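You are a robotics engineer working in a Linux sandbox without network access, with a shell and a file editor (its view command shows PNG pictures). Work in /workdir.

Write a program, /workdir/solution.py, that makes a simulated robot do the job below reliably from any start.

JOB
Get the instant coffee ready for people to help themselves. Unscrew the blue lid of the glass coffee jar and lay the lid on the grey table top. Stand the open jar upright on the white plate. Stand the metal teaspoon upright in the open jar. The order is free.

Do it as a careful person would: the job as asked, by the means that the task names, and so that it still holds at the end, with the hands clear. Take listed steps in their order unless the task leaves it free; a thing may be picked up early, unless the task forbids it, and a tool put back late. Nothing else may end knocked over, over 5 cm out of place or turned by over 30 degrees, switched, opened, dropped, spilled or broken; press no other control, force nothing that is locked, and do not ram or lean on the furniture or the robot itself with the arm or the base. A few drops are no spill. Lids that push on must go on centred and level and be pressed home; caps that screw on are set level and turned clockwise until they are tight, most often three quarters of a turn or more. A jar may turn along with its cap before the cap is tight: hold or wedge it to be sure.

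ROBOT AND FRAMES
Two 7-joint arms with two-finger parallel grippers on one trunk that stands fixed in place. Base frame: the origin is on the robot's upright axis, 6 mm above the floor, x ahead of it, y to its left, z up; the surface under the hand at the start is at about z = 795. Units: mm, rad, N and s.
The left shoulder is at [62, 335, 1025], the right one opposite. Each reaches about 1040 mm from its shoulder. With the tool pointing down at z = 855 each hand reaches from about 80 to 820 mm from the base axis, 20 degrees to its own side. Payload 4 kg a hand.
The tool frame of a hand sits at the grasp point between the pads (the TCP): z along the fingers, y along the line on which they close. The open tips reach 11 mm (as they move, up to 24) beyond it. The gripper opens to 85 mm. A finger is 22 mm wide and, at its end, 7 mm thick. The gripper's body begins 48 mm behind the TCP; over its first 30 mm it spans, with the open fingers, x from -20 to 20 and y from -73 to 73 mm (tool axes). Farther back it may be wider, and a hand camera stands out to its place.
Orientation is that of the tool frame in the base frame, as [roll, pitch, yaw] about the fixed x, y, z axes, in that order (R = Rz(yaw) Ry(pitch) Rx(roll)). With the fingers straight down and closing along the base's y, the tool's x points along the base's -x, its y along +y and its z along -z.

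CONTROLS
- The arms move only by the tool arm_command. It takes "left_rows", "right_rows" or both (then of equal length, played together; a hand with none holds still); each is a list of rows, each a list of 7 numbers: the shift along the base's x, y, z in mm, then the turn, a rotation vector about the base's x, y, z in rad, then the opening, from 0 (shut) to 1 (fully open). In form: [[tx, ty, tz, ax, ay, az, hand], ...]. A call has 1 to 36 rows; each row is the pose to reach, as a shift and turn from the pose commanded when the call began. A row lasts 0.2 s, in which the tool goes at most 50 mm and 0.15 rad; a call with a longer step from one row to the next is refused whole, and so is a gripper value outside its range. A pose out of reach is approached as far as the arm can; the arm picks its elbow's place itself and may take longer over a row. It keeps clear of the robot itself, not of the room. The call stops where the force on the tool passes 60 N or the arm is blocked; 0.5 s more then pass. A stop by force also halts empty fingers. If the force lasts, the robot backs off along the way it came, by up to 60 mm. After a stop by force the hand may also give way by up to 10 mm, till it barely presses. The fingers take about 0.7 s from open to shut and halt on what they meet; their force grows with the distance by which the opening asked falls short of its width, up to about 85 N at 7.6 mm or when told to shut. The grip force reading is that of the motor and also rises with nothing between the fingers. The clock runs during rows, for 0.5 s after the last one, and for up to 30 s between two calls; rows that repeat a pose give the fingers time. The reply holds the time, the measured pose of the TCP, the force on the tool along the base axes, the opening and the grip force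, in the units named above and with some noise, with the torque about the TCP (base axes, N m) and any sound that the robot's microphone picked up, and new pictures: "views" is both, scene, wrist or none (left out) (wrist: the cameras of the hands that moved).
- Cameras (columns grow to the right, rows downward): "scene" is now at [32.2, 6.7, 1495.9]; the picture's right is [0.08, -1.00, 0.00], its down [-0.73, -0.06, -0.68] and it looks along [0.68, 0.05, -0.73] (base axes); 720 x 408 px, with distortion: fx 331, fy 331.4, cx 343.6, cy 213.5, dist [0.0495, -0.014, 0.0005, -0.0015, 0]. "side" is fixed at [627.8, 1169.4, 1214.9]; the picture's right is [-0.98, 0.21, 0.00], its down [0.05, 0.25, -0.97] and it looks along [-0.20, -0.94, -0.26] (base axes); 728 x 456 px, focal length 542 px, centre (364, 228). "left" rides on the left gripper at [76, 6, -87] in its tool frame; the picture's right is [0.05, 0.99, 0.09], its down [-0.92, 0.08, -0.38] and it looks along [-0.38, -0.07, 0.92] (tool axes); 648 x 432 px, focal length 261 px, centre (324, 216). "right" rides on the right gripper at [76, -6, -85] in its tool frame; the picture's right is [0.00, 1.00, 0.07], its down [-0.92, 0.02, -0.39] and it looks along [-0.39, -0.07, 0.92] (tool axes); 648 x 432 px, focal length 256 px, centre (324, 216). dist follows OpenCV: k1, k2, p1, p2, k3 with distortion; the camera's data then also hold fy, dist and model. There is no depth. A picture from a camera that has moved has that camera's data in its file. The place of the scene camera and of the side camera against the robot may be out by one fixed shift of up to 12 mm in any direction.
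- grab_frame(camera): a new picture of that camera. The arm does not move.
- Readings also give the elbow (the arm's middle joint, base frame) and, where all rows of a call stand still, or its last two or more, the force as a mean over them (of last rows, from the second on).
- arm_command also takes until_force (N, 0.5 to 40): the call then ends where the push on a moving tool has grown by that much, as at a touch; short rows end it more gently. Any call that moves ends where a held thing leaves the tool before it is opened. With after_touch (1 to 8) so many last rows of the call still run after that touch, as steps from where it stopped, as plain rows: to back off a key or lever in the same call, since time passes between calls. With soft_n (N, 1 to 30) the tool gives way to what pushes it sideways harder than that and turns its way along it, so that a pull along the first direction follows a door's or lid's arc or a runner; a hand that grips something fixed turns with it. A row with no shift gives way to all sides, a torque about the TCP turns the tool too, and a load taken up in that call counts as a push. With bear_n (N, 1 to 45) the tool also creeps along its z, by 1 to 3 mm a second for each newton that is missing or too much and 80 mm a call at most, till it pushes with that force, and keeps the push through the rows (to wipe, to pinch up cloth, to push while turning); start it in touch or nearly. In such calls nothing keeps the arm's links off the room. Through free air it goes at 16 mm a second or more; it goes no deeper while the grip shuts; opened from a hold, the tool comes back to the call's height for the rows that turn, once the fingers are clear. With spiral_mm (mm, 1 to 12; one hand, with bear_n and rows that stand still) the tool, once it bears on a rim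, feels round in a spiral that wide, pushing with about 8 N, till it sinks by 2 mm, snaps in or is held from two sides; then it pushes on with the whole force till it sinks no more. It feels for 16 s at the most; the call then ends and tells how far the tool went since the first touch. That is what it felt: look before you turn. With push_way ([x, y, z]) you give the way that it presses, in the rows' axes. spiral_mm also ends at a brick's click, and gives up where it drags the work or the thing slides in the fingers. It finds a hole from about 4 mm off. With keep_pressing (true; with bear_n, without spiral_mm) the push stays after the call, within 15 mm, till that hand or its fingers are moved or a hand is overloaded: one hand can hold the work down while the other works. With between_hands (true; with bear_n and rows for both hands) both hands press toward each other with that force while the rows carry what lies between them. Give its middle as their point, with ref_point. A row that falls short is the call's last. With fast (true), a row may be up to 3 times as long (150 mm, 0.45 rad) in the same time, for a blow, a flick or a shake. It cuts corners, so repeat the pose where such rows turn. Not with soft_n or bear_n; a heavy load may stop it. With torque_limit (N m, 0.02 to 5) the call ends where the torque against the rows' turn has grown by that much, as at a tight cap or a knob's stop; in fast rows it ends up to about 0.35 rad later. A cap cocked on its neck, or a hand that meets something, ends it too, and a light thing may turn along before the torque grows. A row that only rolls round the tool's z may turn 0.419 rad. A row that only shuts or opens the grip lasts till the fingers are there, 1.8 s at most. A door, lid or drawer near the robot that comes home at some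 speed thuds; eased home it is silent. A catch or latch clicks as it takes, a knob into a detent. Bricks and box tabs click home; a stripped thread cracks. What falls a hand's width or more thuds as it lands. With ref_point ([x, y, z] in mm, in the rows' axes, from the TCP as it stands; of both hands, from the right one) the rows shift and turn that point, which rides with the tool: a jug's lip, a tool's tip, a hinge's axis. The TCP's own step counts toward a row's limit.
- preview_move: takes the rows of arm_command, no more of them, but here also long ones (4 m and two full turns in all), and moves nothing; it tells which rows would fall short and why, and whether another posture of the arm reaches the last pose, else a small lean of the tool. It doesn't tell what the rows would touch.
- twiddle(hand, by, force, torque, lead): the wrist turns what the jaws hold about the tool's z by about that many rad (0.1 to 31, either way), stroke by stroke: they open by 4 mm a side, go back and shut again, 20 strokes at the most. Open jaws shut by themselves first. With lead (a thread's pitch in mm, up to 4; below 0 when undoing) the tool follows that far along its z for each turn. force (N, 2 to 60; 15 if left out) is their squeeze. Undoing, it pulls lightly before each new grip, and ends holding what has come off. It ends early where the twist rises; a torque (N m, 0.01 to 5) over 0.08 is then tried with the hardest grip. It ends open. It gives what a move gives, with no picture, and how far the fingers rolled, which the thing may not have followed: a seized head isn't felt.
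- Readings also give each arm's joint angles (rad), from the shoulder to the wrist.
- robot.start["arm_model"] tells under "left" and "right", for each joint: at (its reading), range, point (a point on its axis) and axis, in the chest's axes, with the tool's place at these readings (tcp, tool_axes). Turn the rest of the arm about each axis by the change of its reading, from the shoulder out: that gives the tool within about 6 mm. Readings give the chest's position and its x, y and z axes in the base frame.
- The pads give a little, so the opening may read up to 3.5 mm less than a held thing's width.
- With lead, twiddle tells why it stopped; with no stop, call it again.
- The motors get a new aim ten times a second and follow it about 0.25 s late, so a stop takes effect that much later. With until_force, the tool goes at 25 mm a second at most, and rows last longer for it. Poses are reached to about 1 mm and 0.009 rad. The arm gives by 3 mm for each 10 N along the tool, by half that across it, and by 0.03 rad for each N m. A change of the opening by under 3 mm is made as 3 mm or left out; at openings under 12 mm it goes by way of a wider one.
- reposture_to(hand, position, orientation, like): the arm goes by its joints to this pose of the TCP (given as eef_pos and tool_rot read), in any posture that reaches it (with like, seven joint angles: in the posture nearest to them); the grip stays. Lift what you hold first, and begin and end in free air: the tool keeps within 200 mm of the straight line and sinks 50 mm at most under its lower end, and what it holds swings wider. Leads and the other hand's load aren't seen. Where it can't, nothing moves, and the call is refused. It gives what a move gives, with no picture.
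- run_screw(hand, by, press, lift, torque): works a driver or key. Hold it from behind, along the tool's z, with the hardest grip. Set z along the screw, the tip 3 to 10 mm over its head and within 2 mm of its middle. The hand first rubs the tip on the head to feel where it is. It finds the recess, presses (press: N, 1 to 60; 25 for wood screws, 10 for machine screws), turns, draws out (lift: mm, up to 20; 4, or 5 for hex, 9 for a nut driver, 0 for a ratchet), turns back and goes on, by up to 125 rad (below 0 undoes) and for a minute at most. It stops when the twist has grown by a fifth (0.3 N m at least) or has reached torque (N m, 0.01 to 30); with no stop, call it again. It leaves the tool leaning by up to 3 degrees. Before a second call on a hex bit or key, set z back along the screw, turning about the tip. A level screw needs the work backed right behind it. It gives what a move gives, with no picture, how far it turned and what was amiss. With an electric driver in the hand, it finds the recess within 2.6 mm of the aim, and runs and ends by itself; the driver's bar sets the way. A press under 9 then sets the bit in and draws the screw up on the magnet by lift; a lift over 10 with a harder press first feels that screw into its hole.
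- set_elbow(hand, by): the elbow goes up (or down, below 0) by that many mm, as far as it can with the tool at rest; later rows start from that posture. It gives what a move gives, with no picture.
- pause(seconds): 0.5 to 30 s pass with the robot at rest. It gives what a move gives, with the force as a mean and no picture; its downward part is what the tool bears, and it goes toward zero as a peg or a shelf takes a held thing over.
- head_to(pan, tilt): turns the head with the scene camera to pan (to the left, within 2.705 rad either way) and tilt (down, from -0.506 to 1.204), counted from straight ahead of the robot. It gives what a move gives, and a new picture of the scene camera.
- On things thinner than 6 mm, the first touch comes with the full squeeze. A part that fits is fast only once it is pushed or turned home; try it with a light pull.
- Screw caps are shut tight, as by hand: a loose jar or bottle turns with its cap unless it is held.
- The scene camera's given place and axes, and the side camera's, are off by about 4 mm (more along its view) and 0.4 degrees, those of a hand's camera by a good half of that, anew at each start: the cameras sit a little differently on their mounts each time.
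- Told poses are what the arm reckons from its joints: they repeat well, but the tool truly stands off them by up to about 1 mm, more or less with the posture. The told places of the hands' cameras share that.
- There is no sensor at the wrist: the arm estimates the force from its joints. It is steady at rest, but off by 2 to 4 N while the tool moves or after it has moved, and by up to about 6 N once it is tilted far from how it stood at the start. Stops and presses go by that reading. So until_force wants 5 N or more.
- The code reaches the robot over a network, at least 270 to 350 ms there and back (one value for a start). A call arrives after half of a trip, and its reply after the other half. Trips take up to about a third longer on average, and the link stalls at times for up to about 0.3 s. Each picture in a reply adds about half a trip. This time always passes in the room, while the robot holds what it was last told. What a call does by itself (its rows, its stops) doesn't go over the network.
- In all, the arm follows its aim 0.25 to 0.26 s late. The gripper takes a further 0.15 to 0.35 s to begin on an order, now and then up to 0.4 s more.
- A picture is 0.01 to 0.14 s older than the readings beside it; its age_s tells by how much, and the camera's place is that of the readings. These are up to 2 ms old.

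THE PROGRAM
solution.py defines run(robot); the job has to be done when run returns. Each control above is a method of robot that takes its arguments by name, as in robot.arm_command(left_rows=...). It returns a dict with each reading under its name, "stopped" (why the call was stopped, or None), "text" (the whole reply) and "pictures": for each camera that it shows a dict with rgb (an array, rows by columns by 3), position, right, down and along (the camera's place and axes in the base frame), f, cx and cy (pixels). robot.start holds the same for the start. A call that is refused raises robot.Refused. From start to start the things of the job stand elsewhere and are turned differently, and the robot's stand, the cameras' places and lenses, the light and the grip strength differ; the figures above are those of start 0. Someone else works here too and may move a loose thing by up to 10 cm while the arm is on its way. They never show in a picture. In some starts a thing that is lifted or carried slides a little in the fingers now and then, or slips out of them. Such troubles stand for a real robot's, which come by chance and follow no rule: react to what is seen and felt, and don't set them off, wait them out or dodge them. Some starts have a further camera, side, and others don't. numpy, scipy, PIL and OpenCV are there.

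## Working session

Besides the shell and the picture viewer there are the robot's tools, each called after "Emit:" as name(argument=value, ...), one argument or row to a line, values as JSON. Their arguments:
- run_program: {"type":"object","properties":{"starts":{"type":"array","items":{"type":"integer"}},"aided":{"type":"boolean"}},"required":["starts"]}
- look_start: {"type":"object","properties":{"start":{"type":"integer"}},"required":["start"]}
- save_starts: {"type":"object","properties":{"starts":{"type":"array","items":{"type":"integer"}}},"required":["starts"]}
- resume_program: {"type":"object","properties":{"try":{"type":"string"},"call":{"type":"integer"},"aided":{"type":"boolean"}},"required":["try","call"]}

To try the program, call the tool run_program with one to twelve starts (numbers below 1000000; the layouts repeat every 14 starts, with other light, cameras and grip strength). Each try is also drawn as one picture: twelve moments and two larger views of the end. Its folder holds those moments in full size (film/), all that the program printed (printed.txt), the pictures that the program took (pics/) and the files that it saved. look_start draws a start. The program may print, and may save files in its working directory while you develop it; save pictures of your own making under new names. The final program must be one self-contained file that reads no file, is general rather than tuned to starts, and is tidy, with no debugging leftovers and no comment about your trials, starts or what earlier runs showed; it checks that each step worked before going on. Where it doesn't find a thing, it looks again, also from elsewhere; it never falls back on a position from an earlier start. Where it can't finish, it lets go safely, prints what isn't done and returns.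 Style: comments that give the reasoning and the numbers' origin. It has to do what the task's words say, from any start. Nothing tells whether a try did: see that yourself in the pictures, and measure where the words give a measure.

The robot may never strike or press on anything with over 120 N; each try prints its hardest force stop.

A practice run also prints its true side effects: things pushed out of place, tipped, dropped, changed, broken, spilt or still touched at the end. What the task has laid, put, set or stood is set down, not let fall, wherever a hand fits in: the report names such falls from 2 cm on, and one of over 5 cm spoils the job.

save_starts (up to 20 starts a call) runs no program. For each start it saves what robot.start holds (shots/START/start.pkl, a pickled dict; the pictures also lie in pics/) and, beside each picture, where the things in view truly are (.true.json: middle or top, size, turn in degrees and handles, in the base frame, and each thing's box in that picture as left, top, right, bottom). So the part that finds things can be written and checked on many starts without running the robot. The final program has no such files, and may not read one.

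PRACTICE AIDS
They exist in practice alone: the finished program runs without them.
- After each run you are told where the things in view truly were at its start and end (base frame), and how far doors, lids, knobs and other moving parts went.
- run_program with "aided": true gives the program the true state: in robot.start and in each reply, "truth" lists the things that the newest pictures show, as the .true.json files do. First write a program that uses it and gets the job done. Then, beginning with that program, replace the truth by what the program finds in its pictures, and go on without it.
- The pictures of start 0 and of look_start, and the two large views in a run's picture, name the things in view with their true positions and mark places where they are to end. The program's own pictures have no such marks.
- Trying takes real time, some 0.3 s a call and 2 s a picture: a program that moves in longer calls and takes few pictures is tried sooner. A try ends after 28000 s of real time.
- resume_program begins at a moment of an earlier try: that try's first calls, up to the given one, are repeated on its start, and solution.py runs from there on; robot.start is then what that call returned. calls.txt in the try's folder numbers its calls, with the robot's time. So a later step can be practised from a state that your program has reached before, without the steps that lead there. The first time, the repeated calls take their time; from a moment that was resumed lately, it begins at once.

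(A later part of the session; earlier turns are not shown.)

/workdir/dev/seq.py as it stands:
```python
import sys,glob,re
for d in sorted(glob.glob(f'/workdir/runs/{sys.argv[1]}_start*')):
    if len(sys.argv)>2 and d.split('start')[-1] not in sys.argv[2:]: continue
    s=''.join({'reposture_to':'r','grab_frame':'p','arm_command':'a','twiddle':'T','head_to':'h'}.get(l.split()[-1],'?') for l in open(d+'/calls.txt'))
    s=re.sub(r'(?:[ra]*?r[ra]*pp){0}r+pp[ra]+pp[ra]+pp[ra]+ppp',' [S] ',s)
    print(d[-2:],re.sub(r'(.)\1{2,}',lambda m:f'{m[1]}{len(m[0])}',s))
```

View /tmp/a.png

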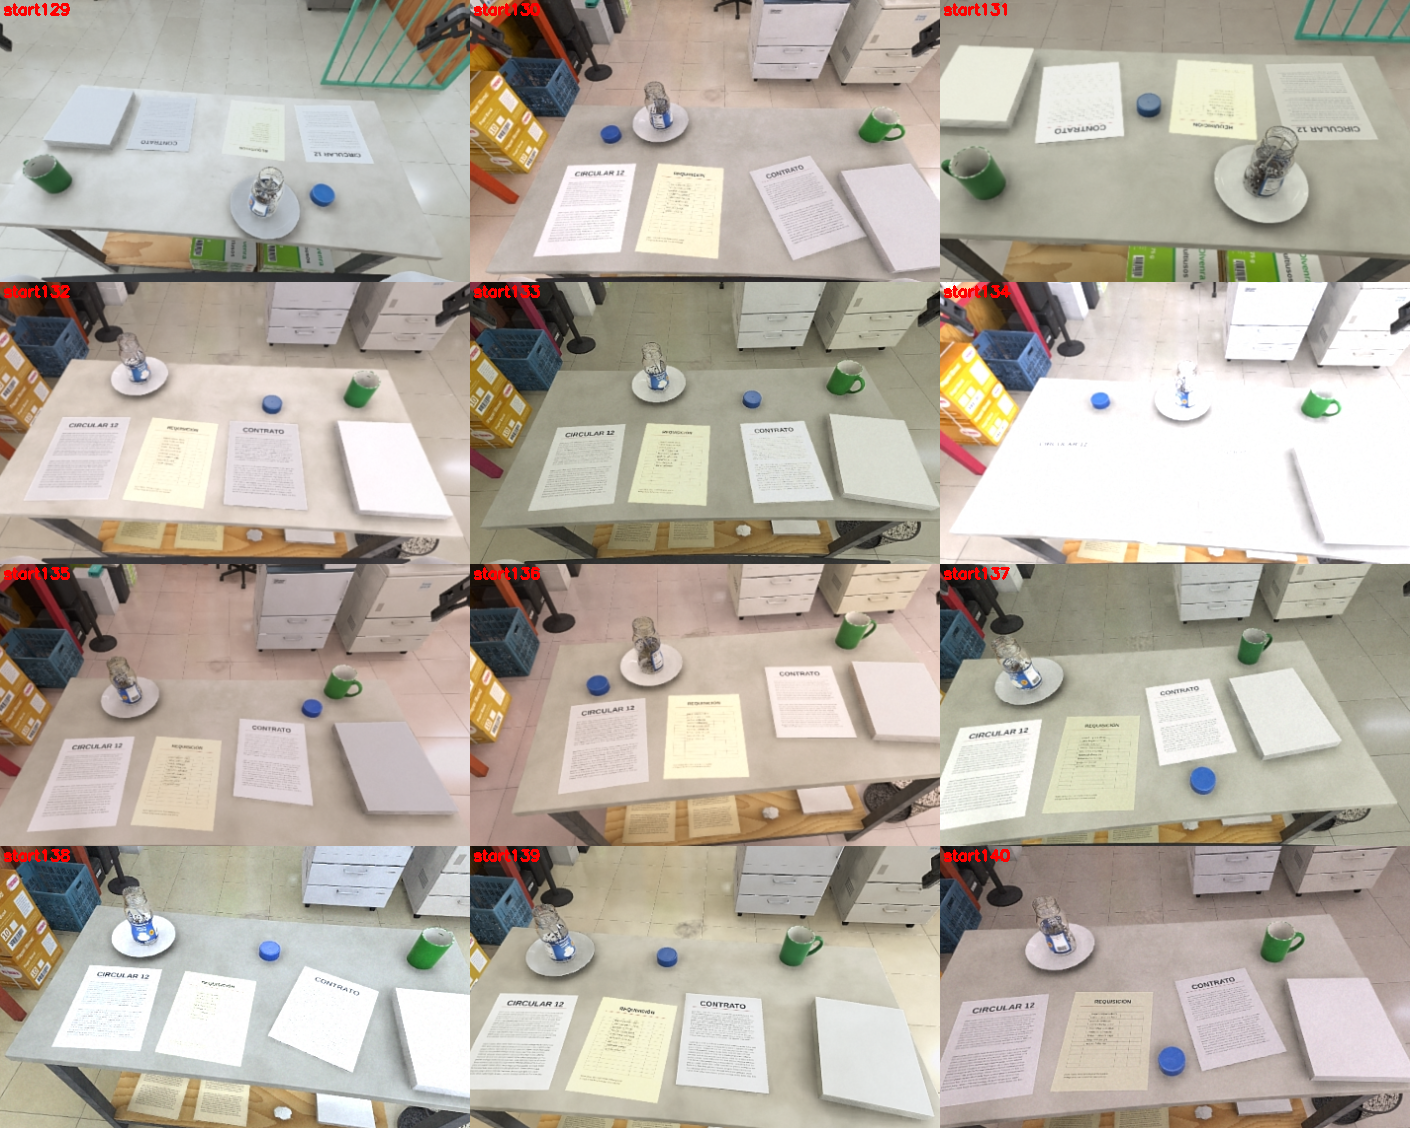

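```bash
cd /workdir && cat src/p4_job.py
```

```text
# ---------------------------------------------------------------------------------------------
# What is known of the table
# ---------------------------------------------------------------------------------------------

# Where the hands survey from, as (x, |y|, forward tilt), 400 mm over the top. Even with the narrowest
# lens, each place on the table then shows in two to six pictures. The last is also where they rest.
STANDS = ((330, 170, 0.35), (520, 150, 0.6), (700, 260, 0.65), (490, 450, 0.5))
# Offsets (x, |y|) of the stands for looking again, when something was not found.
ELSEWHERE = ((0, 0), (-30, 110), (35, 30), (-50, 60))


def stand_pose(hand, stand, offset=(0, 0)):
    x, y, tilt = stand
    position = (x + offset[0], SIDE[hand] * (y + offset[1]), TABLE_GUESS + 400)
    return make_pose(position, (np.sin(tilt), 0, -np.cos(tilt)), heading(0))


def from_line(points, start, end):
    """Distance, as seen from above, of points from the stretch between two places."""
    way = (end - start)[:2]
    share = np.clip((points - start)[..., :2] @ way / max(way @ way, 1), 0, 1)
    return apart(points, start[:2] + share[..., None] * way)


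def cheapest(costs):
    """Up to 60 points of AREA, 15 mm apart at least, by rising cost."""
    for _ in range(60):
        if np.isfinite(costs.min()):
            spot = AREA.reshape(-1, 3)[np.argmin(costs)]
            costs[apart(AREA, spot) < 15] = np.inf
            yield spot


class Scene:
    """Feet of the round things, poses of mug and spoon (None if not found), and maps over AREA."""

    def __init__(self, rig):
        self.rig = rig
        self.table = self.plate = self.jar = self.lid = self.mug = self.spoon = None
        self.inside = None  # distance inside the table's outline
        self.ground = None  # AREA at the height of the table or, where that stands, half that of the plate
        self.room = None  # radius of bare top round each cell
        self.ever_room = 0.0  # the same, at its largest so far: it tells what the lid now covers
        self.not_bare = []  # places that looked bare but did not feel so
        self.spoons = []  # all that looks like the spoon from afar, the likeliest first
        self.missed_pinches = []  # where the fingers went down without getting it
        self.look_alikes = []  # where it seemed to be from afar, but was not
        self.jar_unseen = None  # where a close look last failed to make out the jar
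        self.poor_surveys = 0
        self.begun = self.lid_laid = self.spoon_in_jar = False

    def survey(self, spoon_wanted):
        rig, shots = self.rig, []
        for stand in STANDS:
            for hand in SIDE:
                rig.travel(hand, stand_pose(hand, stand, ELSEWHERE[self.poor_surveys % len(ELSEWHERE)]))
            shots += [(hand, rig.shoot(hand)) for hand in SIDE]
        if self.table is None:
            for hand in SIDE:
                rig.camera_error[hand] = camera_error([(shot[0], shot[2]) for name, shot in shots if name == hand])
        views = [rig.look(hand, shot) for hand, shot in shots]
        # The head's camera is too far out to measure by, but its angle helps to rule things out.
        self.read(views, rig.look("scene"), spoon_wanted)
        if any(thing is None for thing in [self.plate, self.jar, self.lid] + [self.spoon] * spoon_wanted):
            self.poor_surveys += 1
        self.publish()

    def measure_table(self, views, head_view):
        if not self.begun:  # once the jar has been gripped, the height is proven
            self.table = table_height(views, TABLE_GUESS)
            for _ in range(2):  # the lid on the jar tells the height better; each fit may correct it by 12 mm
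                lid = find_lid(views, np.ones(AREA.shape[:2], bool), [self.table + LID_SEAT])
                if lid is not None:
                    self.table = lid[2] - LID_SEAT
        self.inside = find_table_top(views, head_view, self.table, STANDS[-1][0] * heading(0))

    def read(self, views, head_view, spoon_wanted):
        if self.table is None or self.poor_surveys:  # a wrong height or outline would hide things for good
            self.measure_table(views, head_view)
        where, all_views = self.inside > 10, views + [head_view]

        self.plate = find_plate(views, where, self.table)
        on_plate = np.zeros_like(where) if self.plate is None else apart(AREA, self.plate) < PLATE_RADIUS
        self.ground = AREA + (self.table + PLATE_HEIGHT / 2 * on_plate[..., None]) * UP
        self.mug = find_mug(all_views, where, self.table)
        self.lid = find_lid(views, where, self.table + np.array([0, PLATE_HEIGHT, LID_SEAT]))

        def foot_under(point):
            return np.append(point[:2], self.table + PLATE_FLOOR * on_plate[cell_of(point)])

        if self.lid is not None and self.lid[2] > self.table + LID_SEAT / 2:
            jar = self.lid
        else:
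            for other in (self.lid, None if self.mug is None else self.mug[:3, 3]):
                if other is not None:  # from above, either is a dark disc like the jar
                    where = where & (apart(AREA, other) > 2 * LID_RADIUS)
            jar = find_jar(all_views, where, self.table)
            if jar is None:
                jar = find_clear_jar(all_views, where, self.table + PLATE_FLOOR)
            else:
                jar, _ = fit_outline(views, "coffee_or_label", JAR_PROFILE, foot_under(jar), FOOT_SEARCH[1:])
        self.jar = None if jar is None else foot_under(jar)

        tall = [SHAPES[name] + foot for name, foot in (("jar", self.jar), ("lid", self.lid)) if foot is not None]
        tall += [] if self.mug is None else [placed(self.mug, SHAPES["mug"])]
        for view in views:
            view.hide(tall)
        self.room = bare_room(views, self.table, self.inside > 0)
        if self.plate is not None:
            self.room = np.minimum(self.room, apart(AREA, self.plate) - PLATE_RADIUS)
        self.ever_room = np.maximum(self.ever_room, self.room)

        spoons = find_spoons(views, self.inside > 10, self.ground) if spoon_wanted else []
        spoons.sort(key=lambda spoon: -spoon[1] * self.trust(spoon[0]))
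        self.spoons = [pose for pose, score in spoons if score > 0.008][:4]  # a faint spoon scores 0.02
        self.spoon = self.spoons[0] if self.spoons else None

    def publish(self):
        """Tell the rig what stands in its way. The mug gets 8 mm extra, since it is never seen closely."""
        obstacles = [("table", self.table * UP, np.inf, 0), ("trunk and head", np.zeros(3), 130, np.inf),
                     ("plate", self.plate, PLATE_RADIUS, PLATE_HEIGHT),
                     ("jar", self.jar, JAR_RADIUS, LID_SEAT + LID_HEIGHT),
                     ("lid", None if self.jar_shut() else self.lid, LID_RADIUS, LID_HEIGHT)]
        if self.mug is not None:
            handle = placed(self.mug, (MUG_RADIUS + MUG_HANDLE / 2, 0, 0))
            obstacles += [("mug", self.mug[:3, 3], MUG_RADIUS + 8, MUG_HEIGHT),
                          ("mug", handle, MUG_HANDLE / 2 + 8, MUG_HEIGHT - 10)]
        self.rig.obstacles = [one for one in obstacles if one[1] is not None and not self.rig.holder(one[0])]

    def put_jar(self, foot):
        if self.jar_shut():
            self.lid = self.lid + foot - self.jar
        self.jar = foot
        self.publish()

    def confirms_jar(self, seen, within):
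        """Whether a close look agrees with the survey; if not, that calls for a new survey.

        One picture may fail against a difficult background. So where the new survey has found
        the jar in the same place again, the survey holds.
        """
        if seen is not None and apart(seen, self.jar) < within:
            return True
        if self.jar_unseen is None or apart(self.jar_unseen, self.jar) > 10:
            self.jar_unseen = self.jar
            raise Setback("the jar is not where it was")
        return False

    def jar_shut(self):
        return self.jar is not None and self.lid is not None and apart(self.lid, self.jar) < JAR_RADIUS

    def on_plate(self, foot, within=PLATE_RADIUS):
        return self.plate is not None and apart(foot, self.plate) < within

    def lid_on_table(self):
        """A lid that has only fallen there has not been laid down."""
        return (self.lid_laid and self.lid is not None and self.lid[2] < self.table + 12
                and self.ever_room[cell_of(self.lid)] > LID_RADIUS - 8)

    def misses_near(self, point, radius):
        return sum(apart(tips, point) < radius for tips in self.missed_pinches)

    def trust(self, spoon):
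        """How far to believe in a spoon seen in that pose. It is halved for each false alarm there, for
        every two misses, and for a bowl on the table's edge, where things on the floor show."""
        alarms = sum(apart(place, spoon[:3, 3]) < 30 for place in self.look_alikes)
        on_edge = self.inside[cell_of(placed(spoon, (SPOON_NECK / 2, 0, 0)))] < 10
        return 0.5 ** (alarms + self.misses_near(spoon[:3, 3], SPOON_LENGTH / 2) / 2 + on_edge)

    def from_spoon(self, points):
        if self.spoon is None:
            return np.inf
        return from_line(points, *placed(self.spoon, [(-SPOON_LENGTH / 2, 0, 0), (SPOON_LENGTH / 2, 0, 0)]))


# ---------------------------------------------------------------------------------------------
# The lid
# ---------------------------------------------------------------------------------------------

def lid_grips(rig, hand, lid):
    """Top grips on the lid, those with the camera outward first. The tips end 7 mm over its edge."""
    outward = bearing(rig.outward(hand, lid))
    return [make_pose(lid + (7 + tip_reach(2 * LID_RADIUS)) * UP, -UP, heading(outward + yaw))
            for yaw in sorted(np.arange(-2, 2.1, 0.4), key=abs)]


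def lid_reach(rig, scene, hand, lid):
    """A pose over a lying lid and one that grips it, or None. Leant by 0.2 rad at most, the
    lid's middle has 6 mm to settle."""
    under = ("table", "lid", "plate") if scene.on_plate(lid) else ("table", "lid")
    for grip in sorted(lid_grips(rig, hand, lid), key=lambda grip: np.linalg.norm(turn_between(rig.tool(hand), grip))):
        grip = rig.leaning(hand, grip, 0.2, lid)
        poses = [rig.above(hand, grip, 60), grip]
        postures = rig.feasible(hand, poses, FULL_OPENING, 8, under)
        if postures and rig.arm_gap(hand, postures, FULL_OPENING) > 35:
            return poses
    return None


def lid_spot_costs(rig, scene, hand, jar):
    """Over AREA: how bad a place each cell is for the lid, while the jar stands at the given foot."""
    room = np.minimum(scene.room, apart(AREA, jar) - 2 * JAR_RADIUS)
    reach = apart(AREA, rig.arms[hand].shoulder)
    off_way = from_line(AREA, jar, scene.plate)
    costs = (10 * np.maximum(0, LID_RADIUS + 20 - room)  # well clear of sheets and the table's edge
             + 2 * np.maximum(0, reach - 700)  # beyond that the hand has to lean
             + 4 * np.maximum(0, 100 - scene.from_spoon(AREA))  # fingers need room beside the spoon
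             + np.maximum(0, 90 - off_way)  # the jar should not pass over it
             + 0.3 * apart(AREA, jar) + np.maximum(0, 100 - scene.inside)  # a short way, and far from the floor
             + 0.5 * from_line(AREA, scene.jar, scene.plate))  # far off, a blank pad can pass for table
    return np.where((room > LID_RADIUS + 2) & (reach < 775), costs, np.inf)


def lay_lid(rig, scene):
    """Tells whether there was bare table top within the hand's reach."""
    hand = rig.holder("lid")
    if not hand:
        raise Setback("the lid has slipped out")
    costs = lid_spot_costs(rig, scene, hand, scene.jar)
    for place in scene.not_bare:
        costs[apart(AREA, place) < 150] = np.inf
    # The hand is a column 400 mm tall and, with its margin, 80 mm in radius.
    other_arm = np.vstack(rig.parts(OTHER[hand]))
    in_the_way = cKDTree(other_arm[other_arm[:, 2] < scene.table + 400, :2])
    costs[np.isfinite(in_the_way.query(AREA[..., :2], distance_upper_bound=80)[0])] = np.inf
    for spot in cheapest(costs):
        spot = spot + scene.table * UP
        poses = lid_reach(rig, scene, hand, spot)
        if poses is None:
            continue
        # Across at about the height that it has, and then straight down.
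        height = np.clip(rig.held(hand)[2, 3] - scene.table + 10, 60, JAR_HEIGHT + 50)
        rig.travel(hand, rig.above(hand, poses[1], height))
        rig.move(hand, [rig.above(hand, poses[1], level) for level in np.linspace(height, 45, 4)[1:]], 30.0)
        # Should the lid slide up between the pads as it lands, the tips feel the table 7 mm later.
        touched = rig.move(hand, [poses[1], shift(-22 * UP) @ poses[1]], 2.0, TOUCH_FORCE)
        if touched and rig.tool(hand)[2, 3] < poses[1][2, 3] + 18:  # a slide in the fingers may explain 18
            rig.leave(hand, "lid", [rig.above(hand, poses[1], LID_HEIGHT + 10)])
            scene.lid, scene.lid_laid = spot, True
            scene.publish()
            rig.move(hand, poses[:1])
            return True
        scene.not_bare.append(spot)
        costs[apart(AREA, spot) < 150] = np.inf
        rig.move(hand, poses[:1])
    return False


def move_lid(rig, scene):
    """Lay the lid on bare table top, from the hand or from where it has come to lie."""
    if not rig.holder("lid"):
        near, far = sorted(SIDE, key=lambda hand: apart(scene.lid, rig.arms[hand].shoulder))
        hand = near if lid_reach(rig, scene, near, scene.lid) else far

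        def plan():
            return lid_reach(rig, scene, hand, scene.lid)

        def see():
            return find_lid([rig.look(hand)], around(scene.lid), [scene.lid[2]])

        poses = close_in(rig, scene, hand, "lid", plan, see)
        rig.move(hand, poses, 5.0, TOUCH_FORCE)  # the plate's rim may stop a finger up to 10 mm short
        if rig.tool(hand)[2, 3] > poses[1][2, 3] + 10 or not rig.take(hand, "lid", shift(scene.lid)):
            raise Setback("the fingers did not get round the lid")
        scene.lid_laid = False
        scene.publish()
        rig.move(hand, poses[:1])
    if not lay_lid(rig, scene):
        raise Setback("no bare table top for the lid is within reach")


def unscrew(rig, scene, hand):
    """Take the lid off the jar, which stands on its foot in the other hand's grip."""
    def plan():
        for grip in lid_grips(rig, hand, scene.lid):
            poses = [rig.above(hand, grip, 70), rig.above(hand, grip, 30), rig.leaning(hand, grip, 0.03)]
            if rig.feasible(hand, poses, FULL_OPENING, 8):
                return poses
        return None

    def see():
        view = rig.look(hand, rig.shoot(hand, [hand]))  # the other hand is behind the lid
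        return find_lid([view], apart(AREA, scene.lid) < 30, [scene.lid[2]])

    poses = close_in(rig, scene, hand, "lid", plan, see)
    rig.move(hand, poses[1:2])
    if rig.move(hand, poses[2:], 5.0, TOUCH_FORCE):
        raise Setback("the fingers met the lid's top")
< truncated lines 291-620 >
...ible(taker, taking, BITE_OPENING, 35)):
            return giving, taking
    return None


def grip_angle(rig, scene, hand):
    """The least angle between fingers and handle with which the hand reaches into the jar; or None.
    If possible, 25 mm of reach stay in reserve for a spoon that swings between the pads."""
    return next((angle for reserve in (25, 8) for angle in np.arange(0, 0.41, 0.05)
                 if insertion(rig, hand, scene.jar + reserve * rig.outward(hand, scene.jar),
                              np.linalg.inv(handle_grip(angle, SIDE[hand])))), None)


def pinch_opening(spoon_in_tool):
    """What leaves each finger 7 mm beside the handle or the bowl, whichever lies between them."""
    place = placed(np.linalg.inv(spoon_in_tool), tip_reach(0) * UP)[0] + SPOON_LENGTH / 2
    return 22 if place < SPOON_NECK else 43


def pinches(rig, scene, hand):
    """Ways to pick the spoon up, as (effort, poses from above down), the least effort first. After
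    two misses at one place, the others get their turn."""
    floor = scene.spoon[2, 3]
    under = ("table", "plate") if floor > scene.table + 1 else ("table",)
    ways = []
    for place, drawback in PINCHES.items():
        spot = placed(scene.spoon, (place - SPOON_LENGTH / 2, 0, 0))
        drawback += 4 * (scene.misses_near(spot, 20) // 2)
        ways += [(lean + drawback, lean, spot) for lean in np.arange(0, 0.56, 0.05)]
    for effort, lean, spot in sorted(ways, key=lambda way: way[0]):
        across = bearing(rig.outward(hand, spot)) + np.pi / 2
        grips = [turn(-lean * heading(across + aside), spot)
                 @ backed(make_pose(spot, -UP, facing * scene.spoon[:3, 0]), tip_reach(0))
                 for facing in (1, -1) for aside in np.arange(8 if lean else 1) * np.pi / 4]
        for grip in sorted(grips, key=lambda grip: rig.strain(hand, [grip])):
            opening = pinch_opening(np.linalg.solve(grip, scene.spoon))
            lowest = placed(grip, np.vstack(hand_parts(opening)))[:, 2].min()
            grip = shift((floor - lowest) * UP) @ grip  # a leaning hand lands on a corner
            poses = [rig.leaning(hand, backed(grip, 90), 0.5), shift(20 * UP) @ grip, grip]
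            if rig.feasible(hand, poses, opening, 2, under) and rig.feasible(hand, poses[:1], FULL_OPENING, 15):
                yield effort, poses


def best_pinch(rig, scene, hand):
    """Effort and poses of the hand's best way to pick the spoon up. A pinch that it cannot be passed on
    from means laying it down again first, which counts as much as 2 rad of lean."""
    angle, best = grip_angle(rig, scene, OTHER[hand]), (np.inf, None)
    for effort, poses in pinches(rig, scene, hand):
        if effort > best[0]:
            break
        if handover(rig, scene, hand, np.linalg.solve(poses[-1], scene.spoon), angle, 14):
            return effort + angle, poses
        best = min(best, (effort + 2, poses), key=lambda option: option[0])
    return best


def reach_spoon(rig, scene):
    """Bring the better placed hand over the spoon. Gives the hand and the poses down to the pinch."""
    effort, hand = min((best_pinch(rig, scene, hand)[0], hand) for hand in SIDE)
    if not np.isfinite(effort):
        raise Setback("no hand can get at the spoon")

    def plan():
        return best_pinch(rig, scene, hand)[1]

    def see():  # print scores up to 0.04; the spoon 0.05 or more, but face down, on print or the plate just 0.02
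        spot = scene.spoon[:3, 3]
        for pose, score in find_spoons([rig.look(hand)], around(spot) & (scene.inside > 0), scene.ground):
            if score > (0.02 if apart(pose[:3, 3], spot) < 25 or scene.on_plate(spot) else 0.045):
                return pose
        return None

    rig.travel(OTHER[hand], stand_pose(OTHER[hand], STANDS[-1]))
    return hand, close_in(rig, scene, hand, "spoon", plan, see)


def pick_spoon(rig, scene):
    for scene.spoon in scene.spoons:
        try:
            hand, (over, near, grip) = reach_spoon(rig, scene)
            break
        except Setback as setback:
            print("Setback:", setback)
            scene.look_alikes.append(scene.spoon[:3, 3])
    else:
        scene.poor_surveys += 1
        raise Setback("the spoon was not picked up")
    tips = placed(grip, tip_reach(0) * UP)
    # The tips shut just clear of the table. After a miss they brush it: on its face, the spoon lies lower.
    clearance = -1 if scene.misses_near(tips, 20) else 1.5
    scene.missed_pinches.append(tips)
    rig.grip(hand, pinch_opening(np.linalg.solve(grip, scene.spoon)))
    rig.travel(hand, over)
    rig.move(hand, between(over, near, 4)[2:3], 25.0)
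    if rig.move(hand, [near], 4.0, TOUCH_FORCE) or not rig.feel(hand, -36 * UP):
        raise Setback("the fingers did not find the table beside the spoon")
    rig.move(hand, [shift(clearance * UP) @ rig.tool(hand)])
    if not rig.take(hand, "spoon", scene.spoon):
        raise Setback("the fingers missed the spoon")
    scene.missed_pinches.pop()
    scene.look_alikes += [spoon[:3, 3] for spoon in scene.spoons if apart(spoon[:3, 3], tips) > SPOON_LENGTH]
    rig.move(hand, [near, over], 20.0)


def lay_spoon(rig, scene, hand):
    """Lay the spoon down where the hand that is farther from the jar can pinch it from straight above."""
    shoulder = max((arm.shoulder for arm in rig.arms.values()), key=lambda shoulder: apart(scene.jar, shoulder))
    place, facing = rig.held(hand)[:3, 3], bearing(rig.held(hand)[:, 0])
    costs = apart(AREA, place) + 5 * np.maximum(0, apart(AREA, shoulder) - 680) + 5 * np.maximum(0, 30 - scene.room)
    costs[(scene.inside < 90) | (apart(AREA, place) < 50)] = np.inf
    for _, foot, radius, _ in rig.obstacles[1:]:
        costs[apart(AREA, foot) < radius + SPOON_LENGTH / 2 + 10] = np.inf
    for spot, yaw in itertools.product(cheapest(costs), sorted(np.arange(-3, 3, 0.5), key=abs)):
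        spoon = shift(spot + scene.table * UP) @ turn((facing + yaw) * UP)
        grip = spoon @ np.linalg.inv(rig.loads[hand][1])
        over, near = rig.above(hand, grip, 90), shift(20 * UP) @ grip
        if rig.feasible(hand, [over, near, grip], BITE_OPENING, 15):
            rig.travel(hand, over)
            if not rig.move(hand, [near], 4.0, TOUCH_FORCE):
                rig.feel(hand, -36 * UP)
            rig.release(hand, BITE_OPENING)
            rig.move(hand, [near, over], 20.0)
            return
    raise Setback("there is no room to lay the spoon down")


def pass_spoon(rig, giver, giving, taking):
    """Tells whether the other hand got the handle. Either way, the empty hand then goes to rest."""
    taker, (offer, away), (ready, grip) = OTHER[giver], giving, taking
    rig.travel(giver, offer)
    rig.grip(taker, BITE_OPENING)
    rig.travel(taker, ready)
    rig.move(taker, [backed(grip, BITE + 15)], 25.0)
    passed = not rig.move(taker, [grip], 5.0, TOUCH_FORCE) and rig.take(taker, "spoon", rig.held(giver))
    empty, way_out = (giver, away) if passed else (taker, ready)
    rig.release(empty, BITE_OPENING)
    rig.move(empty, [way_out], 20.0)
    rig.travel(empty, stand_pose(empty, STANDS[-1]))
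    return passed


def sight_spoon(rig, hand):
    """The spoon may have swung between the pads, so the other hand looks at its face."""
    other, spoon = OTHER[hand], rig.held(hand)
    pivot = np.array([(BITE - SPOON_LENGTH) / 2, 0, 0])

    def see(view):  # the right swing scores 0.07 or more, the others under 0.05
        fits = [fit_spoon([view], spoon @ turn(swing * UP, pivot)) for swing in np.arange(-0.6, 0.61, 0.15)]
        note("held", [(np.linalg.solve(spoon, pose)[:2, 3], score) for pose, score in fits])
        pose, score = max(fits, key=lambda fit: fit[1])
        return pose if score > 0.06 else None

    face = spoon[:3, 2] * np.sign(spoon[:3, 2] @ -rig.outward(other, spoon[:3, 3]))
    seen = watch(rig, other, spoon[:3, 3], bearing(face), (0.6, 0.35, 0.9), (200, 280, 360), see)
    if seen is not None:  # a slide along the handle is left out: it is the hand that must stop at the rim
        slide = (placed(np.linalg.solve(seen, spoon), pivot) - pivot) * heading(0)
        rig.loads[hand] = ("spoon", np.linalg.solve(rig.tool(hand), seen @ shift(slide)))


def sight_mouth(rig, scene, hand):
    """Check that the jar is under the spoon. This look and the survey are each good to about 4 mm."""
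    seen = find_clear_jar([rig.look(hand)], apart(AREA, scene.jar) < JAR_RADIUS, scene.jar[2])
    if scene.confirms_jar(seen, 9):
        scene.put_jar((seen + scene.jar) / 2)
        note("close_in", "jar", scene)


def way_up(rig, hand, way_down):
    return [pose for pose in way_down[:0:-1] if pose[2, 3] > rig.tool(hand)[2, 3]] + way_down[:1]


def lower_spoon(rig, scene, hand, poses):
    if rig.move(hand, poses[1:2], 4.0, TOUCH_FORCE):
        raise Setback("the spoon met the jar's rim")
    sight_mouth(rig, scene, hand)
    scene.spoon_in_jar = True  # with its bowl in the mouth, it can slip nowhere else
    # A touch near the end is the jar's floor. Before that it is the coffee, which gets a second push.
    for _ in range(2):
        below = [pose for pose in poses[2:] if pose[2, 3] < rig.tool(hand)[2, 3]]
        if not rig.move(hand, below, 4.0, 5) or rig.tool(hand)[2, 3] < poses[-1][2, 3] + 25:
            # Opened wider than 16 mm, the fingers would press on the neck.
            rig.leave(hand, "spoon", way_up(rig, hand, poses[2:]), 10)
            return
    raise Setback("the spoon did not go down into the jar")


def stand_spoon(rig, scene, hand):
    def plan():
        for play in (20, 25, 30):  # past 20 the bowl brushes the wall, which swings it back a little
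            poses = rig.holder("spoon") and insertion(rig, hand, scene.jar, rig.loads[hand][1], play)
            if poses:
                return poses
        raise Setback("the spoon cannot be brought over the jar")

    rig.travel(hand, plan()[0])
    sight_spoon(rig, hand)
    sight_mouth(rig, scene, hand)
    poses = plan()
    rig.move(hand, poses[:1], 10.0)
    try:
        lower_spoon(rig, scene, hand, poses)
    finally:  # out by the same way, with the spoon if it is still held
        scene.spoon_in_jar &= not rig.holder("spoon")
        rig.move(hand, way_up(rig, hand, poses), 8.0)


def serve_spoon(rig, scene):
    if not rig.holder("spoon"):
        pick_spoon(rig, scene)
    hand = rig.holder("spoon")
    if hand and rig.loads[hand][1][2, 0] < 0.7:  # it lies across the fingers, not along them
        poses = handover(rig, scene, hand, rig.loads[hand][1], grip_angle(rig, scene, OTHER[hand]), 8)
        if poses is None or not pass_spoon(rig, hand, *poses):
            lay_spoon(rig, scene, hand)
            raise Setback("the spoon could not be passed on as it was held")
    if not rig.holder("spoon"):
        raise Setback("the spoon has slipped out")
    stand_spoon(rig, scene, rig.holder("spoon"))


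# ---------------------------------------------------------------------------------------------
# The job
# ---------------------------------------------------------------------------------------------

ROUNDS = 40
TRIES = 20  # for each step: a thing may slip from the fingers several times running


def clear_hands(rig, scene):
    """From any state to the hands at rest. The jar is set down; a lid or spoon stays in hand."""
    hands = sorted(SIDE, key=lambda hand: -rig.tool(hand)[2, 3])  # the upper one first
    for hand in hands:
        if rig.holder("jar") == hand:
            set_jar_down(rig, scene, hand, scene.table)
            leave_jar(rig, scene, hand)
        elif hand not in rig.loads and rig.asked[hand] == 0:
            rig.release(hand, FULL_OPENING if rig.width(hand) > 40 else rig.width(hand) + 10)
        if scene.table is not None:
            scene.publish()
        if min(rig.gap(np.vstack(rig.parts(hand)[:-1])), rig.arm_gap(hand, [rig.angles(hand)])) < 30:
            way_out = (rig.leaning(hand, backed(rig.tool(hand), distance), 0.3) for distance in (80, 60, 40, 20))
            rig.move(hand, [next((pose for pose in way_out if pose is not None), rig.tool(hand))], 15.0)
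    for hand in hands:
        rig.travel(hand, stand_pose(hand, STANDS[-1]))
        if hand not in rig.loads and rig.width(hand) < FULL_OPENING - 1:
            rig.release(hand)


def missing_steps(rig, scene):
    """What is not done, each with its step, or with None where the step cannot be begun.
    A thing that is still in hand is dealt with first."""
    found = scene.jar is not None and scene.plate is not None
    opened = found and not scene.jar_shut()
    lid_loose = opened and scene.lid is not None
    plate_free = found and not (lid_loose and scene.on_plate(scene.lid))
    served = opened and scene.on_plate(scene.jar, WELL_PLAY)
    steps = (
        ("lid", "the lid was not laid on the table top", scene.lid_on_table(), lid_loose, move_lid),
        ("jar", "the jar does not stand open on the plate", served, plate_free, serve_jar),
        ("spoon", "the spoon was not stood in the jar", scene.spoon_in_jar, served and scene.spoons, serve_spoon))
    return {text: step if opened and rig.holder(name) or ready and not rig.loads else None
            for name, text, done, ready, step in steps if not done}


def put_down_loads(rig, scene):
    """On giving up: lower whatever is still in hand until it touches, and let go there."""
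    for hand in list(rig.loads):
        rest = rig.tool(hand)
        rig.move(hand, [shift((scene.table - rest[2, 3]) * UP) @ rest], 5.0, TOUCH_FORCE)
        rig.release(hand)
        rig.move(hand, [rest])


def run(robot):
    rig = Rig(robot)
    scene = Scene(rig)
    rig.call("head_to", pan=0.0, tilt=0.95)  # the whole table is then in the head's picture
    missing, tried = {"the table could not be surveyed": None}, []
    for round_number in range(ROUNDS):
        try:
            clear_hands(rig, scene)
            scene.survey(not scene.spoon_in_jar and not rig.holder("spoon"))
            note("survey", scene)
            missing = missing_steps(rig, scene)
            if not missing:
                print("Done: the lid lies on the table, and the jar stands on the plate with the spoon in it.")
                return
            ready = [step for step in missing.values() if step and tried.count(step) < TRIES]
            step = min(ready, key=tried.count, default=None)
            tried.append(step)
            if round_number == ROUNDS - 1 or tried[-len(ELSEWHERE):] == [None] * len(ELSEWHERE):
                break  # no round is left to check a step, or no survey from any stand has shown a way on
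            if step:
                step(rig, scene)
        except (Setback, robot.Refused) as setback:
            print("Setback:", setback)
    for last_resort in (put_down_loads, clear_hands):
        try:
            last_resort(rig, scene)
        except (Setback, robot.Refused) as setback:
            print("Setback:", setback)
    print("Not done:", "; ".join(missing))
```

```bash
cd /workdir && sed -n 288,560p src/p4_job.py
```

```text
    rig.move(hand, poses[1:2])
    if rig.move(hand, poses[2:], 5.0, TOUCH_FORCE):
        raise Setback("the fingers met the lid's top")
    for _ in range(3):
        # The thread takes about one turn. The torque lets a tight lid be tried with the hardest grip.
        rig.call("twiddle", hand=hand, by=-9, force=40, torque=3, lead=-3)
        seat = rig.tool(hand)
        if not rig.take(hand, "lid", shift(scene.lid + seat[:3, 3] - poses[2][:3, 3])):
            raise Setback("the fingers have lost the lid")
        # A lid that is still on its thread holds the hand back within a few mm.
        if not rig.move(hand, [rig.above(hand, seat, 20)], 3.0, 2 * TOUCH_FORCE):
            rig.move(hand, [rig.above(hand, seat, 45)])
            scene.lid = None
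            return
        rig.move(hand, [seat])
        rig.release(hand, 2 * LID_RADIUS + 9)
    raise Setback("the lid does not come off")


def close_in(rig, scene, hand, name, plan, see):
    """Go to the first of the planned poses and look at the thing from there, until it is where the
    plan took it to be. Gives the poses planned for where it was seen last."""
    settled = False
    for _ in range(5):
        poses = plan()
        if poses is None:
            raise Setback(f"the {hand} hand cannot get at the {name}")
        if settled:
            return poses
        rig.travel(hand, poses[0])
        seen = see()
        if seen is None:
            raise Setback(f"the {name} is not where it was")
        settled = np.linalg.norm(seen - getattr(scene, name)) < 12
        setattr(scene, name, seen)
        note("close_in", name, scene)
        scene.publish()
    raise Setback(f"the {name} does not stay in its place")


# ---------------------------------------------------------------------------------------------
# The jar
# ---------------------------------------------------------------------------------------------

# Pitched down by 10 degrees, the hand's plug stays 24 mm over the table, above the plate's rim,
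# and its camera stays out of the circle of the fingers that turn the lid.
SIDE_PITCH = np.radians(10)
CARRY_HEIGHT = 38  # clears the plate's rim and the pad of paper, with a margin for sliding
LIFTING_REACH = 870  # from about 920 mm out, the shoulder's motor cannot raise the jar


def side_grip(foot, azimuth):
    way = heading(azimuth) * np.cos(SIDE_PITCH) - UP * np.sin(SIDE_PITCH)
    return make_pose(foot + WAIST_HEIGHT * UP - 4 * way, way, UP)


def backed(pose, distance):
    return pose @ shift((0, 0, -distance))


def carry_path(rig, hand, angles, grip, start, goal):
    """Poses that carry the jar upright from one foot to another, the last with it set down, and the
    arm's posture there; or None. The jar turns about its own axis as suits the arm, and there is
    room to draw the hand back."""
    if apart([start, goal], rig.arms[hand].shoulder).max() > LIFTING_REACH:
        return None
    for lift in (CARRY_HEIGHT * UP, (CARRY_HEIGHT + MUG_HEIGHT) * UP):
        if rig.gap(SHAPES["jar"] + np.linspace(start, goal, 30)[:, None] + lift, ("jar",)) < 8:
            continue
        paths = []
        for spin in np.arange(-2.4, 2.5, 0.15):
            end = shift(goal) @ turn(spin * UP)
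            jars = [shift(start + lift)] + between(shift(start + lift), shift(lift) @ end, 8) + [end]
            path = [jar @ shift(-start) @ grip for jar in jars]
            paths.append(path + [backed(path[-1], 90)])
        for path in sorted(paths, key=lambda path: rig.strain(hand, path, angles)):
            postures = rig.feasible(hand, path, FULL_OPENING, 6, ("table", "jar"), angles)
            if postures:
                return path[:-1], postures[-2]
    return None


def opening_places(rig, scene, goal):
    """Pairs of a holding hand and a foot where the other hand can unscrew from straight above,
    the best first: with little carrying, above all of the open jar, and a good spot for the lid."""
    def carrying(foot):
        legs = (apart(foot, scene.jar), 2 * apart(foot, goal))
        return sum(leg + 200 * (leg > 0) for leg in legs) + all(legs) * paper_cost(scene, foot)

    options = []
    for top in SIDE:
        def suits(foot):
            grip = lid_grips(rig, top, foot + LID_SEAT * UP)[0]
            spare = shift(20 * UP + 15 * rig.outward(top, foot)) @ grip
            return rig.feasible(top, [grip, spare], FULL_OPENING, 30, ("jar",))

        free = (foot for foot in sorted(free_feet(rig, scene), key=carrying)
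                if apart(foot, rig.arms[top].shoulder) < 690 and suits(foot))
        for foot in [foot for foot in (scene.jar, goal) if suits(foot)] + list(itertools.islice(free, 0, 60, 15)):
            cost = carrying(foot) + min(2000, lid_spot_costs(rig, scene, top, foot).min())
            options.append((cost, OTHER[top], foot))
    return [option[1:] for option in sorted(options, key=lambda option: option[0])]


def paper_cost(scene, foot):
    """A jar that stands on a sheet can drag it askew, which is worth a detour of 150 mm."""
    return 150 * (scene.room[cell_of(foot)] < JAR_PROFILE[0][0])


def free_feet(rig, scene):
    """Places, 20 mm apart, where the jar can stand for a while and either hand can lift it."""
    feet = AREA[::10, ::10] + scene.table * UP
    free = (scene.inside[::10, ::10] > 70) & (scene.from_spoon(feet) > JAR_RADIUS + 35)
    for arm in rig.arms.values():
        free &= apart(feet, arm.shoulder) < LIFTING_REACH - 30
    return [foot for foot in feet[free] if rig.gap(SHAPES["jar"] + foot, ("table", "jar")) > 30]


def jar_routes(rig, scene):
    """A hand and the feet at which it sets the jar down in turn, the best first. A shut jar is opened
    at the first foot. Where no hand can go all the way, the other one goes on in the next round."""
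    goal = scene.jar if scene.on_plate(scene.jar, WELL_PLAY) else scene.plate + PLATE_FLOOR * UP
    if scene.jar_shut():
        places = opening_places(rig, scene, goal)
        yield from ((hand, [foot, goal]) for hand, foot in places)
        yield from ((hand, [foot]) for hand, foot in places)
    else:
        near, far = sorted(SIDE, key=lambda hand: apart(goal, rig.arms[hand].shoulder))
        yield from ((near, [goal]), (far, [goal]))
        feet = sorted(free_feet(rig, scene),
                      key=lambda foot: apart(foot, scene.jar) + 1.2 * apart(foot, goal) + paper_cost(scene, foot))
        yield from ((far, [foot]) for foot in feet[:100:10] if apart(foot, scene.jar) > JAR_RADIUS)


def plan_jar(rig, scene):
    """The holding hand, the side from which it comes, and its route."""
    for hand, route in jar_routes(rig, scene):
        ahead = bearing(rig.outward(hand, scene.jar))

        def awkwardness(swing):  # an arm that comes round from its own side leaves the other one more room
            return rig.strain(hand, jar_approach(scene.jar, ahead + swing)) + 0.1 * (swing * SIDE[hand] > 0)

        for azimuth in ahead + np.array(sorted(np.arange(-2, 2, 0.1), key=awkwardness)):
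            path = jar_approach(scene.jar, azimuth)
            postures = rig.feasible(hand, path, FULL_OPENING, 6, ("table", "jar"))
            leg = postures and (path, postures[-1])
            for start, goal in zip([scene.jar] + route, route):
                if leg and apart(start, goal) > 0:
                    leg = carry_path(rig, hand, leg[1], leg[0][-1], start, goal)
            if leg:
                return hand, azimuth, route
    raise Setback("no hand can take the jar to the plate")


def jar_approach(foot, azimuth):
    """From 130 mm the whole jar and its surroundings are in view; at 65 mm the tips are about to pass it."""
    return [backed(side_grip(foot, azimuth), distance) for distance in (130, 65, 0)]


def sight_jar(rig, scene, hand):
    """Correct the jar's place by a close look from the side."""
    seen = find_jar([rig.look(hand)], around(scene.jar), scene.jar[2])
    # White on its label can make it seem narrower, and so farther off. If it truly is, the fingers just miss it.
    if seen is not None and from_line(seen, scene.jar, scene.jar + 100 * rig.tool(hand)[:3, 2]) > 20:
        raise Setback("the jar has been moved")
    if scene.confirms_jar(seen, 15):
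        scene.put_jar(seen)
        note("close_in", "jar", scene)


def take_jar(rig, scene, hand, azimuth):
    rig.travel(hand, jar_approach(scene.jar, azimuth)[0])
    for stage in (0, 1):
        sight_jar(rig, scene, hand)
        if rig.move(hand, jar_approach(scene.jar, azimuth)[stage:stage + 2], 10.0, TOUCH_FORCE):
            raise Setback("the hand met something on its way round the jar")
    if not rig.take(hand, "jar", shift(scene.jar)):
        raise Setback("the fingers missed the jar")
    scene.publish()


def watch(rig, hand, point, side, slopes, distances, see):
    """Look down at a point with a free hand, from about that side, and from up to three places."""
    poses = []
    for slope, distance, aside in itertools.product(slopes, distances, (0, -0.45, 0.45, -0.9, 0.9)):
        back = heading(side + SIDE[hand] * aside) * np.cos(slope) + UP * np.sin(slope)
        poses.append(make_pose(point + distance * back, -back, UP))
    clear = (pose for pose in poses if rig.feasible(hand, [pose], FULL_OPENING, 70, ())
             and rig.arm_gap(hand, [rig.arms[hand].solve(pose)]) > 80)
    for pose in itertools.islice(clear, 3):
        rig.travel(hand, pose)
        seen = see(rig.look(hand))
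        if seen is not None:
            return seen
    return None


def carry_jar(rig, scene, hand, goal):
    """Carry the jar to over a foot, and tell whether that could be done in the present grip."""
    below = rig.held(hand)[:3, 3].copy()
    drop, below[2] = below[2] - scene.jar[2], scene.jar[2]
    leg = carry_path(rig, hand, rig.angles(hand), shift(-drop * UP) @ rig.tool(hand), below, goal)
    if leg:
        rig.travel(OTHER[hand], stand_pose(OTHER[hand], STANDS[-1]))
        rig.move(hand, leg[0][:1], 12.0)
        rig.move(hand, leg[0][1:-1], 20.0)  # at 100 mm/s a jar that slips out stays on its foot
    return bool(leg)


def set_jar_down(rig, scene, hand, level):
    foot = rig.held(hand)[:3, 3]
    rig.feel(hand, (level - 12 - foot[2]) * UP)  # with no touch by then, it stands and the pads slide on it
    scene.put_jar(np.append(foot[:2], level))
    rig.loads[hand] = ("jar", np.linalg.inv(rig.tool(hand)) @ shift(scene.jar))  # it may have slid in the grip


def leave_jar(rig, scene, hand):
    """A jar that has tilted in the grip rocks back against the open hand; a second grip centres it."""
    rig.grip(hand, FULL_OPENING)
    rig.close_on(hand, "jar")
    rig.leave(hand, "jar", [backed(rig.tool(hand), JAR_RADIUS + 10)])
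    scene.publish()
    rig.move(hand, [backed(rig.tool(hand), 40)], 15.0)


def jar_to_plate(rig, scene, hand):
    """The plate may be moved while the jar is on its way, so it is looked at once the jar is over it."""
    def see(view):
        return find_plate([view], around(scene.plate), scene.table)

    other = OTHER[hand]
    for _ in range(4):
        if not carry_jar(rig, scene, hand, scene.plate + PLATE_FLOOR * UP):
            break
        side = bearing(-rig.outward(other, scene.plate)) - SIDE[other] * 0.5
        seen = watch(rig, other, scene.plate, side, (1.2, 0.95, 0.75, 0.6), (350, 450), see)
        if seen is None:
            break
        scene.plate = seen
        note("close_in", "plate", scene)
        scene.publish()
        if apart(rig.held(hand)[:3, 3], scene.plate) < 10:
            set_jar_down(rig, scene, hand, scene.table + PLATE_FLOOR)
            return
    # Here the jar may hang over the plate's rim, so it goes back to near where it came from.
    for foot in sorted(free_feet(rig, scene), key=lambda foot: apart(foot, scene.jar))[:100:10]:
        if carry_jar(rig, scene, hand, foot):
            break
    raise Setback("the plate is not where the jar can be taken")


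def serve_jar(rig, scene):
    """Open the jar if it is shut, and stand it on the plate."""
    hand, azimuth, route = plan_jar(rig, scene)
    note("plan_jar", hand, azimuth, route)
    legs = [(foot, apart(foot, before) > 0) for before, foot in zip([scene.jar] + route, route)]
    take_jar(rig, scene, hand, azimuth)
    scene.begun = True
    for foot, carried in legs:
        if carried and apart(foot, scene.plate) < PLATE_WELL:
            jar_to_plate(rig, scene, hand)
        elif carried:
            if not carry_jar(rig, scene, hand, foot):
                raise Setback("the jar cannot be carried on in this grip")
            set_jar_down(rig, scene, hand, scene.table)
        if scene.jar_shut():
            unscrew(rig, scene, OTHER[hand])
            if not lay_lid(rig, scene):
                break
    leave_jar(rig, scene, hand)
    if rig.holder("lid"):  # this arm was in the lid's way
        rig.travel(hand, stand_pose(hand, STANDS[-1]))
        move_lid(rig, scene)
```

```bash
cd /workdir && python dev/seq.py 059 140 138; cat dev/rep.py; ls runs/059_start140/pics | head -100 | tr '\n' ' '
```

```text
38 h [S] r3p [S] r3papa5rpa9 [S] r3papa [S] r3papaarpaaTa12raarrpa8 [S] rpa7rara5r4ppaapa6rara [S] 
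40 h [S] r3papa [S] r3pap [S] r3papa [S] r3papa [S] r3pap [S] r3papa [S] r3papa [S] r3papa [S] r3pap [S] r3papa [S] r3papa [S] r3papa [S] r3pap [S] r3papa [S] r3papa [S] r3papa [S] r3papa5rpaaTa3ra7rraarrpa8 [S] rpara6rara5r4ppaapa6rara [S] 
# replay helpers: views of a recorded try
import pickle,glob,time,sys,os
OFFLINE=True
exec(open('/workdir/dev/off.py').read())
class Rec:
    def __init__(s,name):
        s.name=name; s.rec=pickle.load(open(f'/workdir/runs/{name}/rec.pkl','rb')); s.start=s.rec[0][2]; s.rig=Rig(s)
        s.frames=[i for i,r in enumerate(s.rec) if r[0]=='grab_frame']
        s.n=[s.cam(i) for i in s.frames].index('scene')
        for h in SIDE:
            sh=[s.shot(i) for i in s.frames[:s.n] if s.cam(i)==h]
            s.rig.camera_error[h]=camera_error([(a,c) for a,b,c in sh])
    def cam(s,i): return s.rec[i][1]['camera']
    def state(s,i): return next(r[2] for r in s.rec[i::-1] if isinstance(r[2],dict) and 'time_s' in r[2] and 'left_eef_pos' in r[2])
    def pic(s,i):
        p=dict(s.rec[i][2]['pictures'][s.cam(i)]); p['rgb']=cv2.imdecode(np.frombuffer(p['rgb'],np.uint8),1); return p
    def grab_frame(s,camera): return {'pictures':{camera:s.pic(s.i)}}
    def shot(s,i): s.i=i; s.rig.state=s.state(i); return s.rig.shoot(s.cam(i))
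    def view(s,i): return s.rig.look(s.cam(i),s.shot(i))
    def truth(s,i):
        T={}
        for r in s.rec[:i+1]:
            if isinstance(r[2],dict):
                for t in r[2].get('truth') or []: T[t['name']]=t
        return T
    def foot(s,i,name):
        t=s.truth(i)[{'jar':'coffee jar','plate':'side plate','spoon':'teaspoon'}.get(name,name)]; return np.array(t['centre'][:2]+[t['foot_top_z'][0]])
    def who(s):
        # call number -> calling functions of the next call with readings
        return {int(l.split()[0][1:]):l for l in open(f'/workdir/runs/{s.name}/log.txt') if l.startswith('#')}

    def surveys(s):
        F=s.frames; return [F[k-s.n:k+1] for k in range(s.n,len(F)) if s.cam(F[k])=='scene']
    def crop(s,i,c,rad=110,n=300,marks=(),mask=False):
        V=s.view(i); im=s.pic(i)['rgb']; p=V.project(c)
        if not np.isfinite(p).all(): return np.zeros((n,n,3),np.uint8)
        if mask: m=np.isnan(V.grey); im[m]=im[m]//2+np.array([0,60,0],np.uint8)
        k=n/2/(rad*V.focal[0]/((c-V.origin)@V.axes[2]))
        o=cv2.warpAffine(im,np.array([[k,0,n/2-k*p[0]],[0,k,n/2-k*p[1]]]),(n,n),flags=cv2.INTER_CUBIC)
        for pts,col in marks:
            for q in (V.project(pts)-p)*k+n/2:
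                if np.isfinite(q).all(): cv2.circle(o,tuple(np.round(q).astype(int)),0,col,-1)
        cv2.putText(o,f'{s.name[-7:]} {i}',(2,10),0,.35,(255,255,0)); return o
def save(rows,f='/tmp/a.png'): cv2.imwrite(f,np.vstack([np.hstack(r) for r in rows])[...,::-1])
000_left.json 000_left.png 000_right.json 000_right.png 000_scene.json 000_scene.png 000_side.json 000_side.png 001_scene.json 001_scene.png 009_left.json 009_left.png 010_right.json 010_right.png 014_left.json 014_left.png 015_right.json 015_right.png 019_left.json 019_left.png 020_right.json 020_right.png 024_left.json 024_left.png 025_right.json 025_right.png 026_scene.json 026_scene.png 032_left.json 032_left.png 034_left.json 034_left.png 044_left.json 044_left.png 045_right.json 045_right.png 049_left.json 049_left.png 050_right.json 050_right.png 054_left.json 054_left.png 055_right.json 055_right.png 059_left.json 059_left.png 060_right.json 060_right.png 061_scene.json 061_scene.png 067_left.json 067_left.png 069_left.json 069_left.png 077_left.json 077_left.png 078_right.json 078_right.png 082_left.json 082_left.png 083_right.json 083_right.png 086_left.json 086_left.png 087_right.json 087_right.png 091_left.json 091_left.png 092_right.json 092_right.png 093_scene.json 093_scene.png 098_left.json 098_left.png 101_left.json 101_left.png 109_left.json 109_left.png 110_right.json 110_right.png 114_left.json 114_left.png 115_right.json 115_right.png 118_left.json 118_left.png 119_right.json 119_right.png 122_left.json 122_left.png 123_right.json 123_right.png 124_scene.json 124_scene.png 129_left.json 129_left.png 131_left.json 131_left.png 139_left.json 139_left.png 
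```

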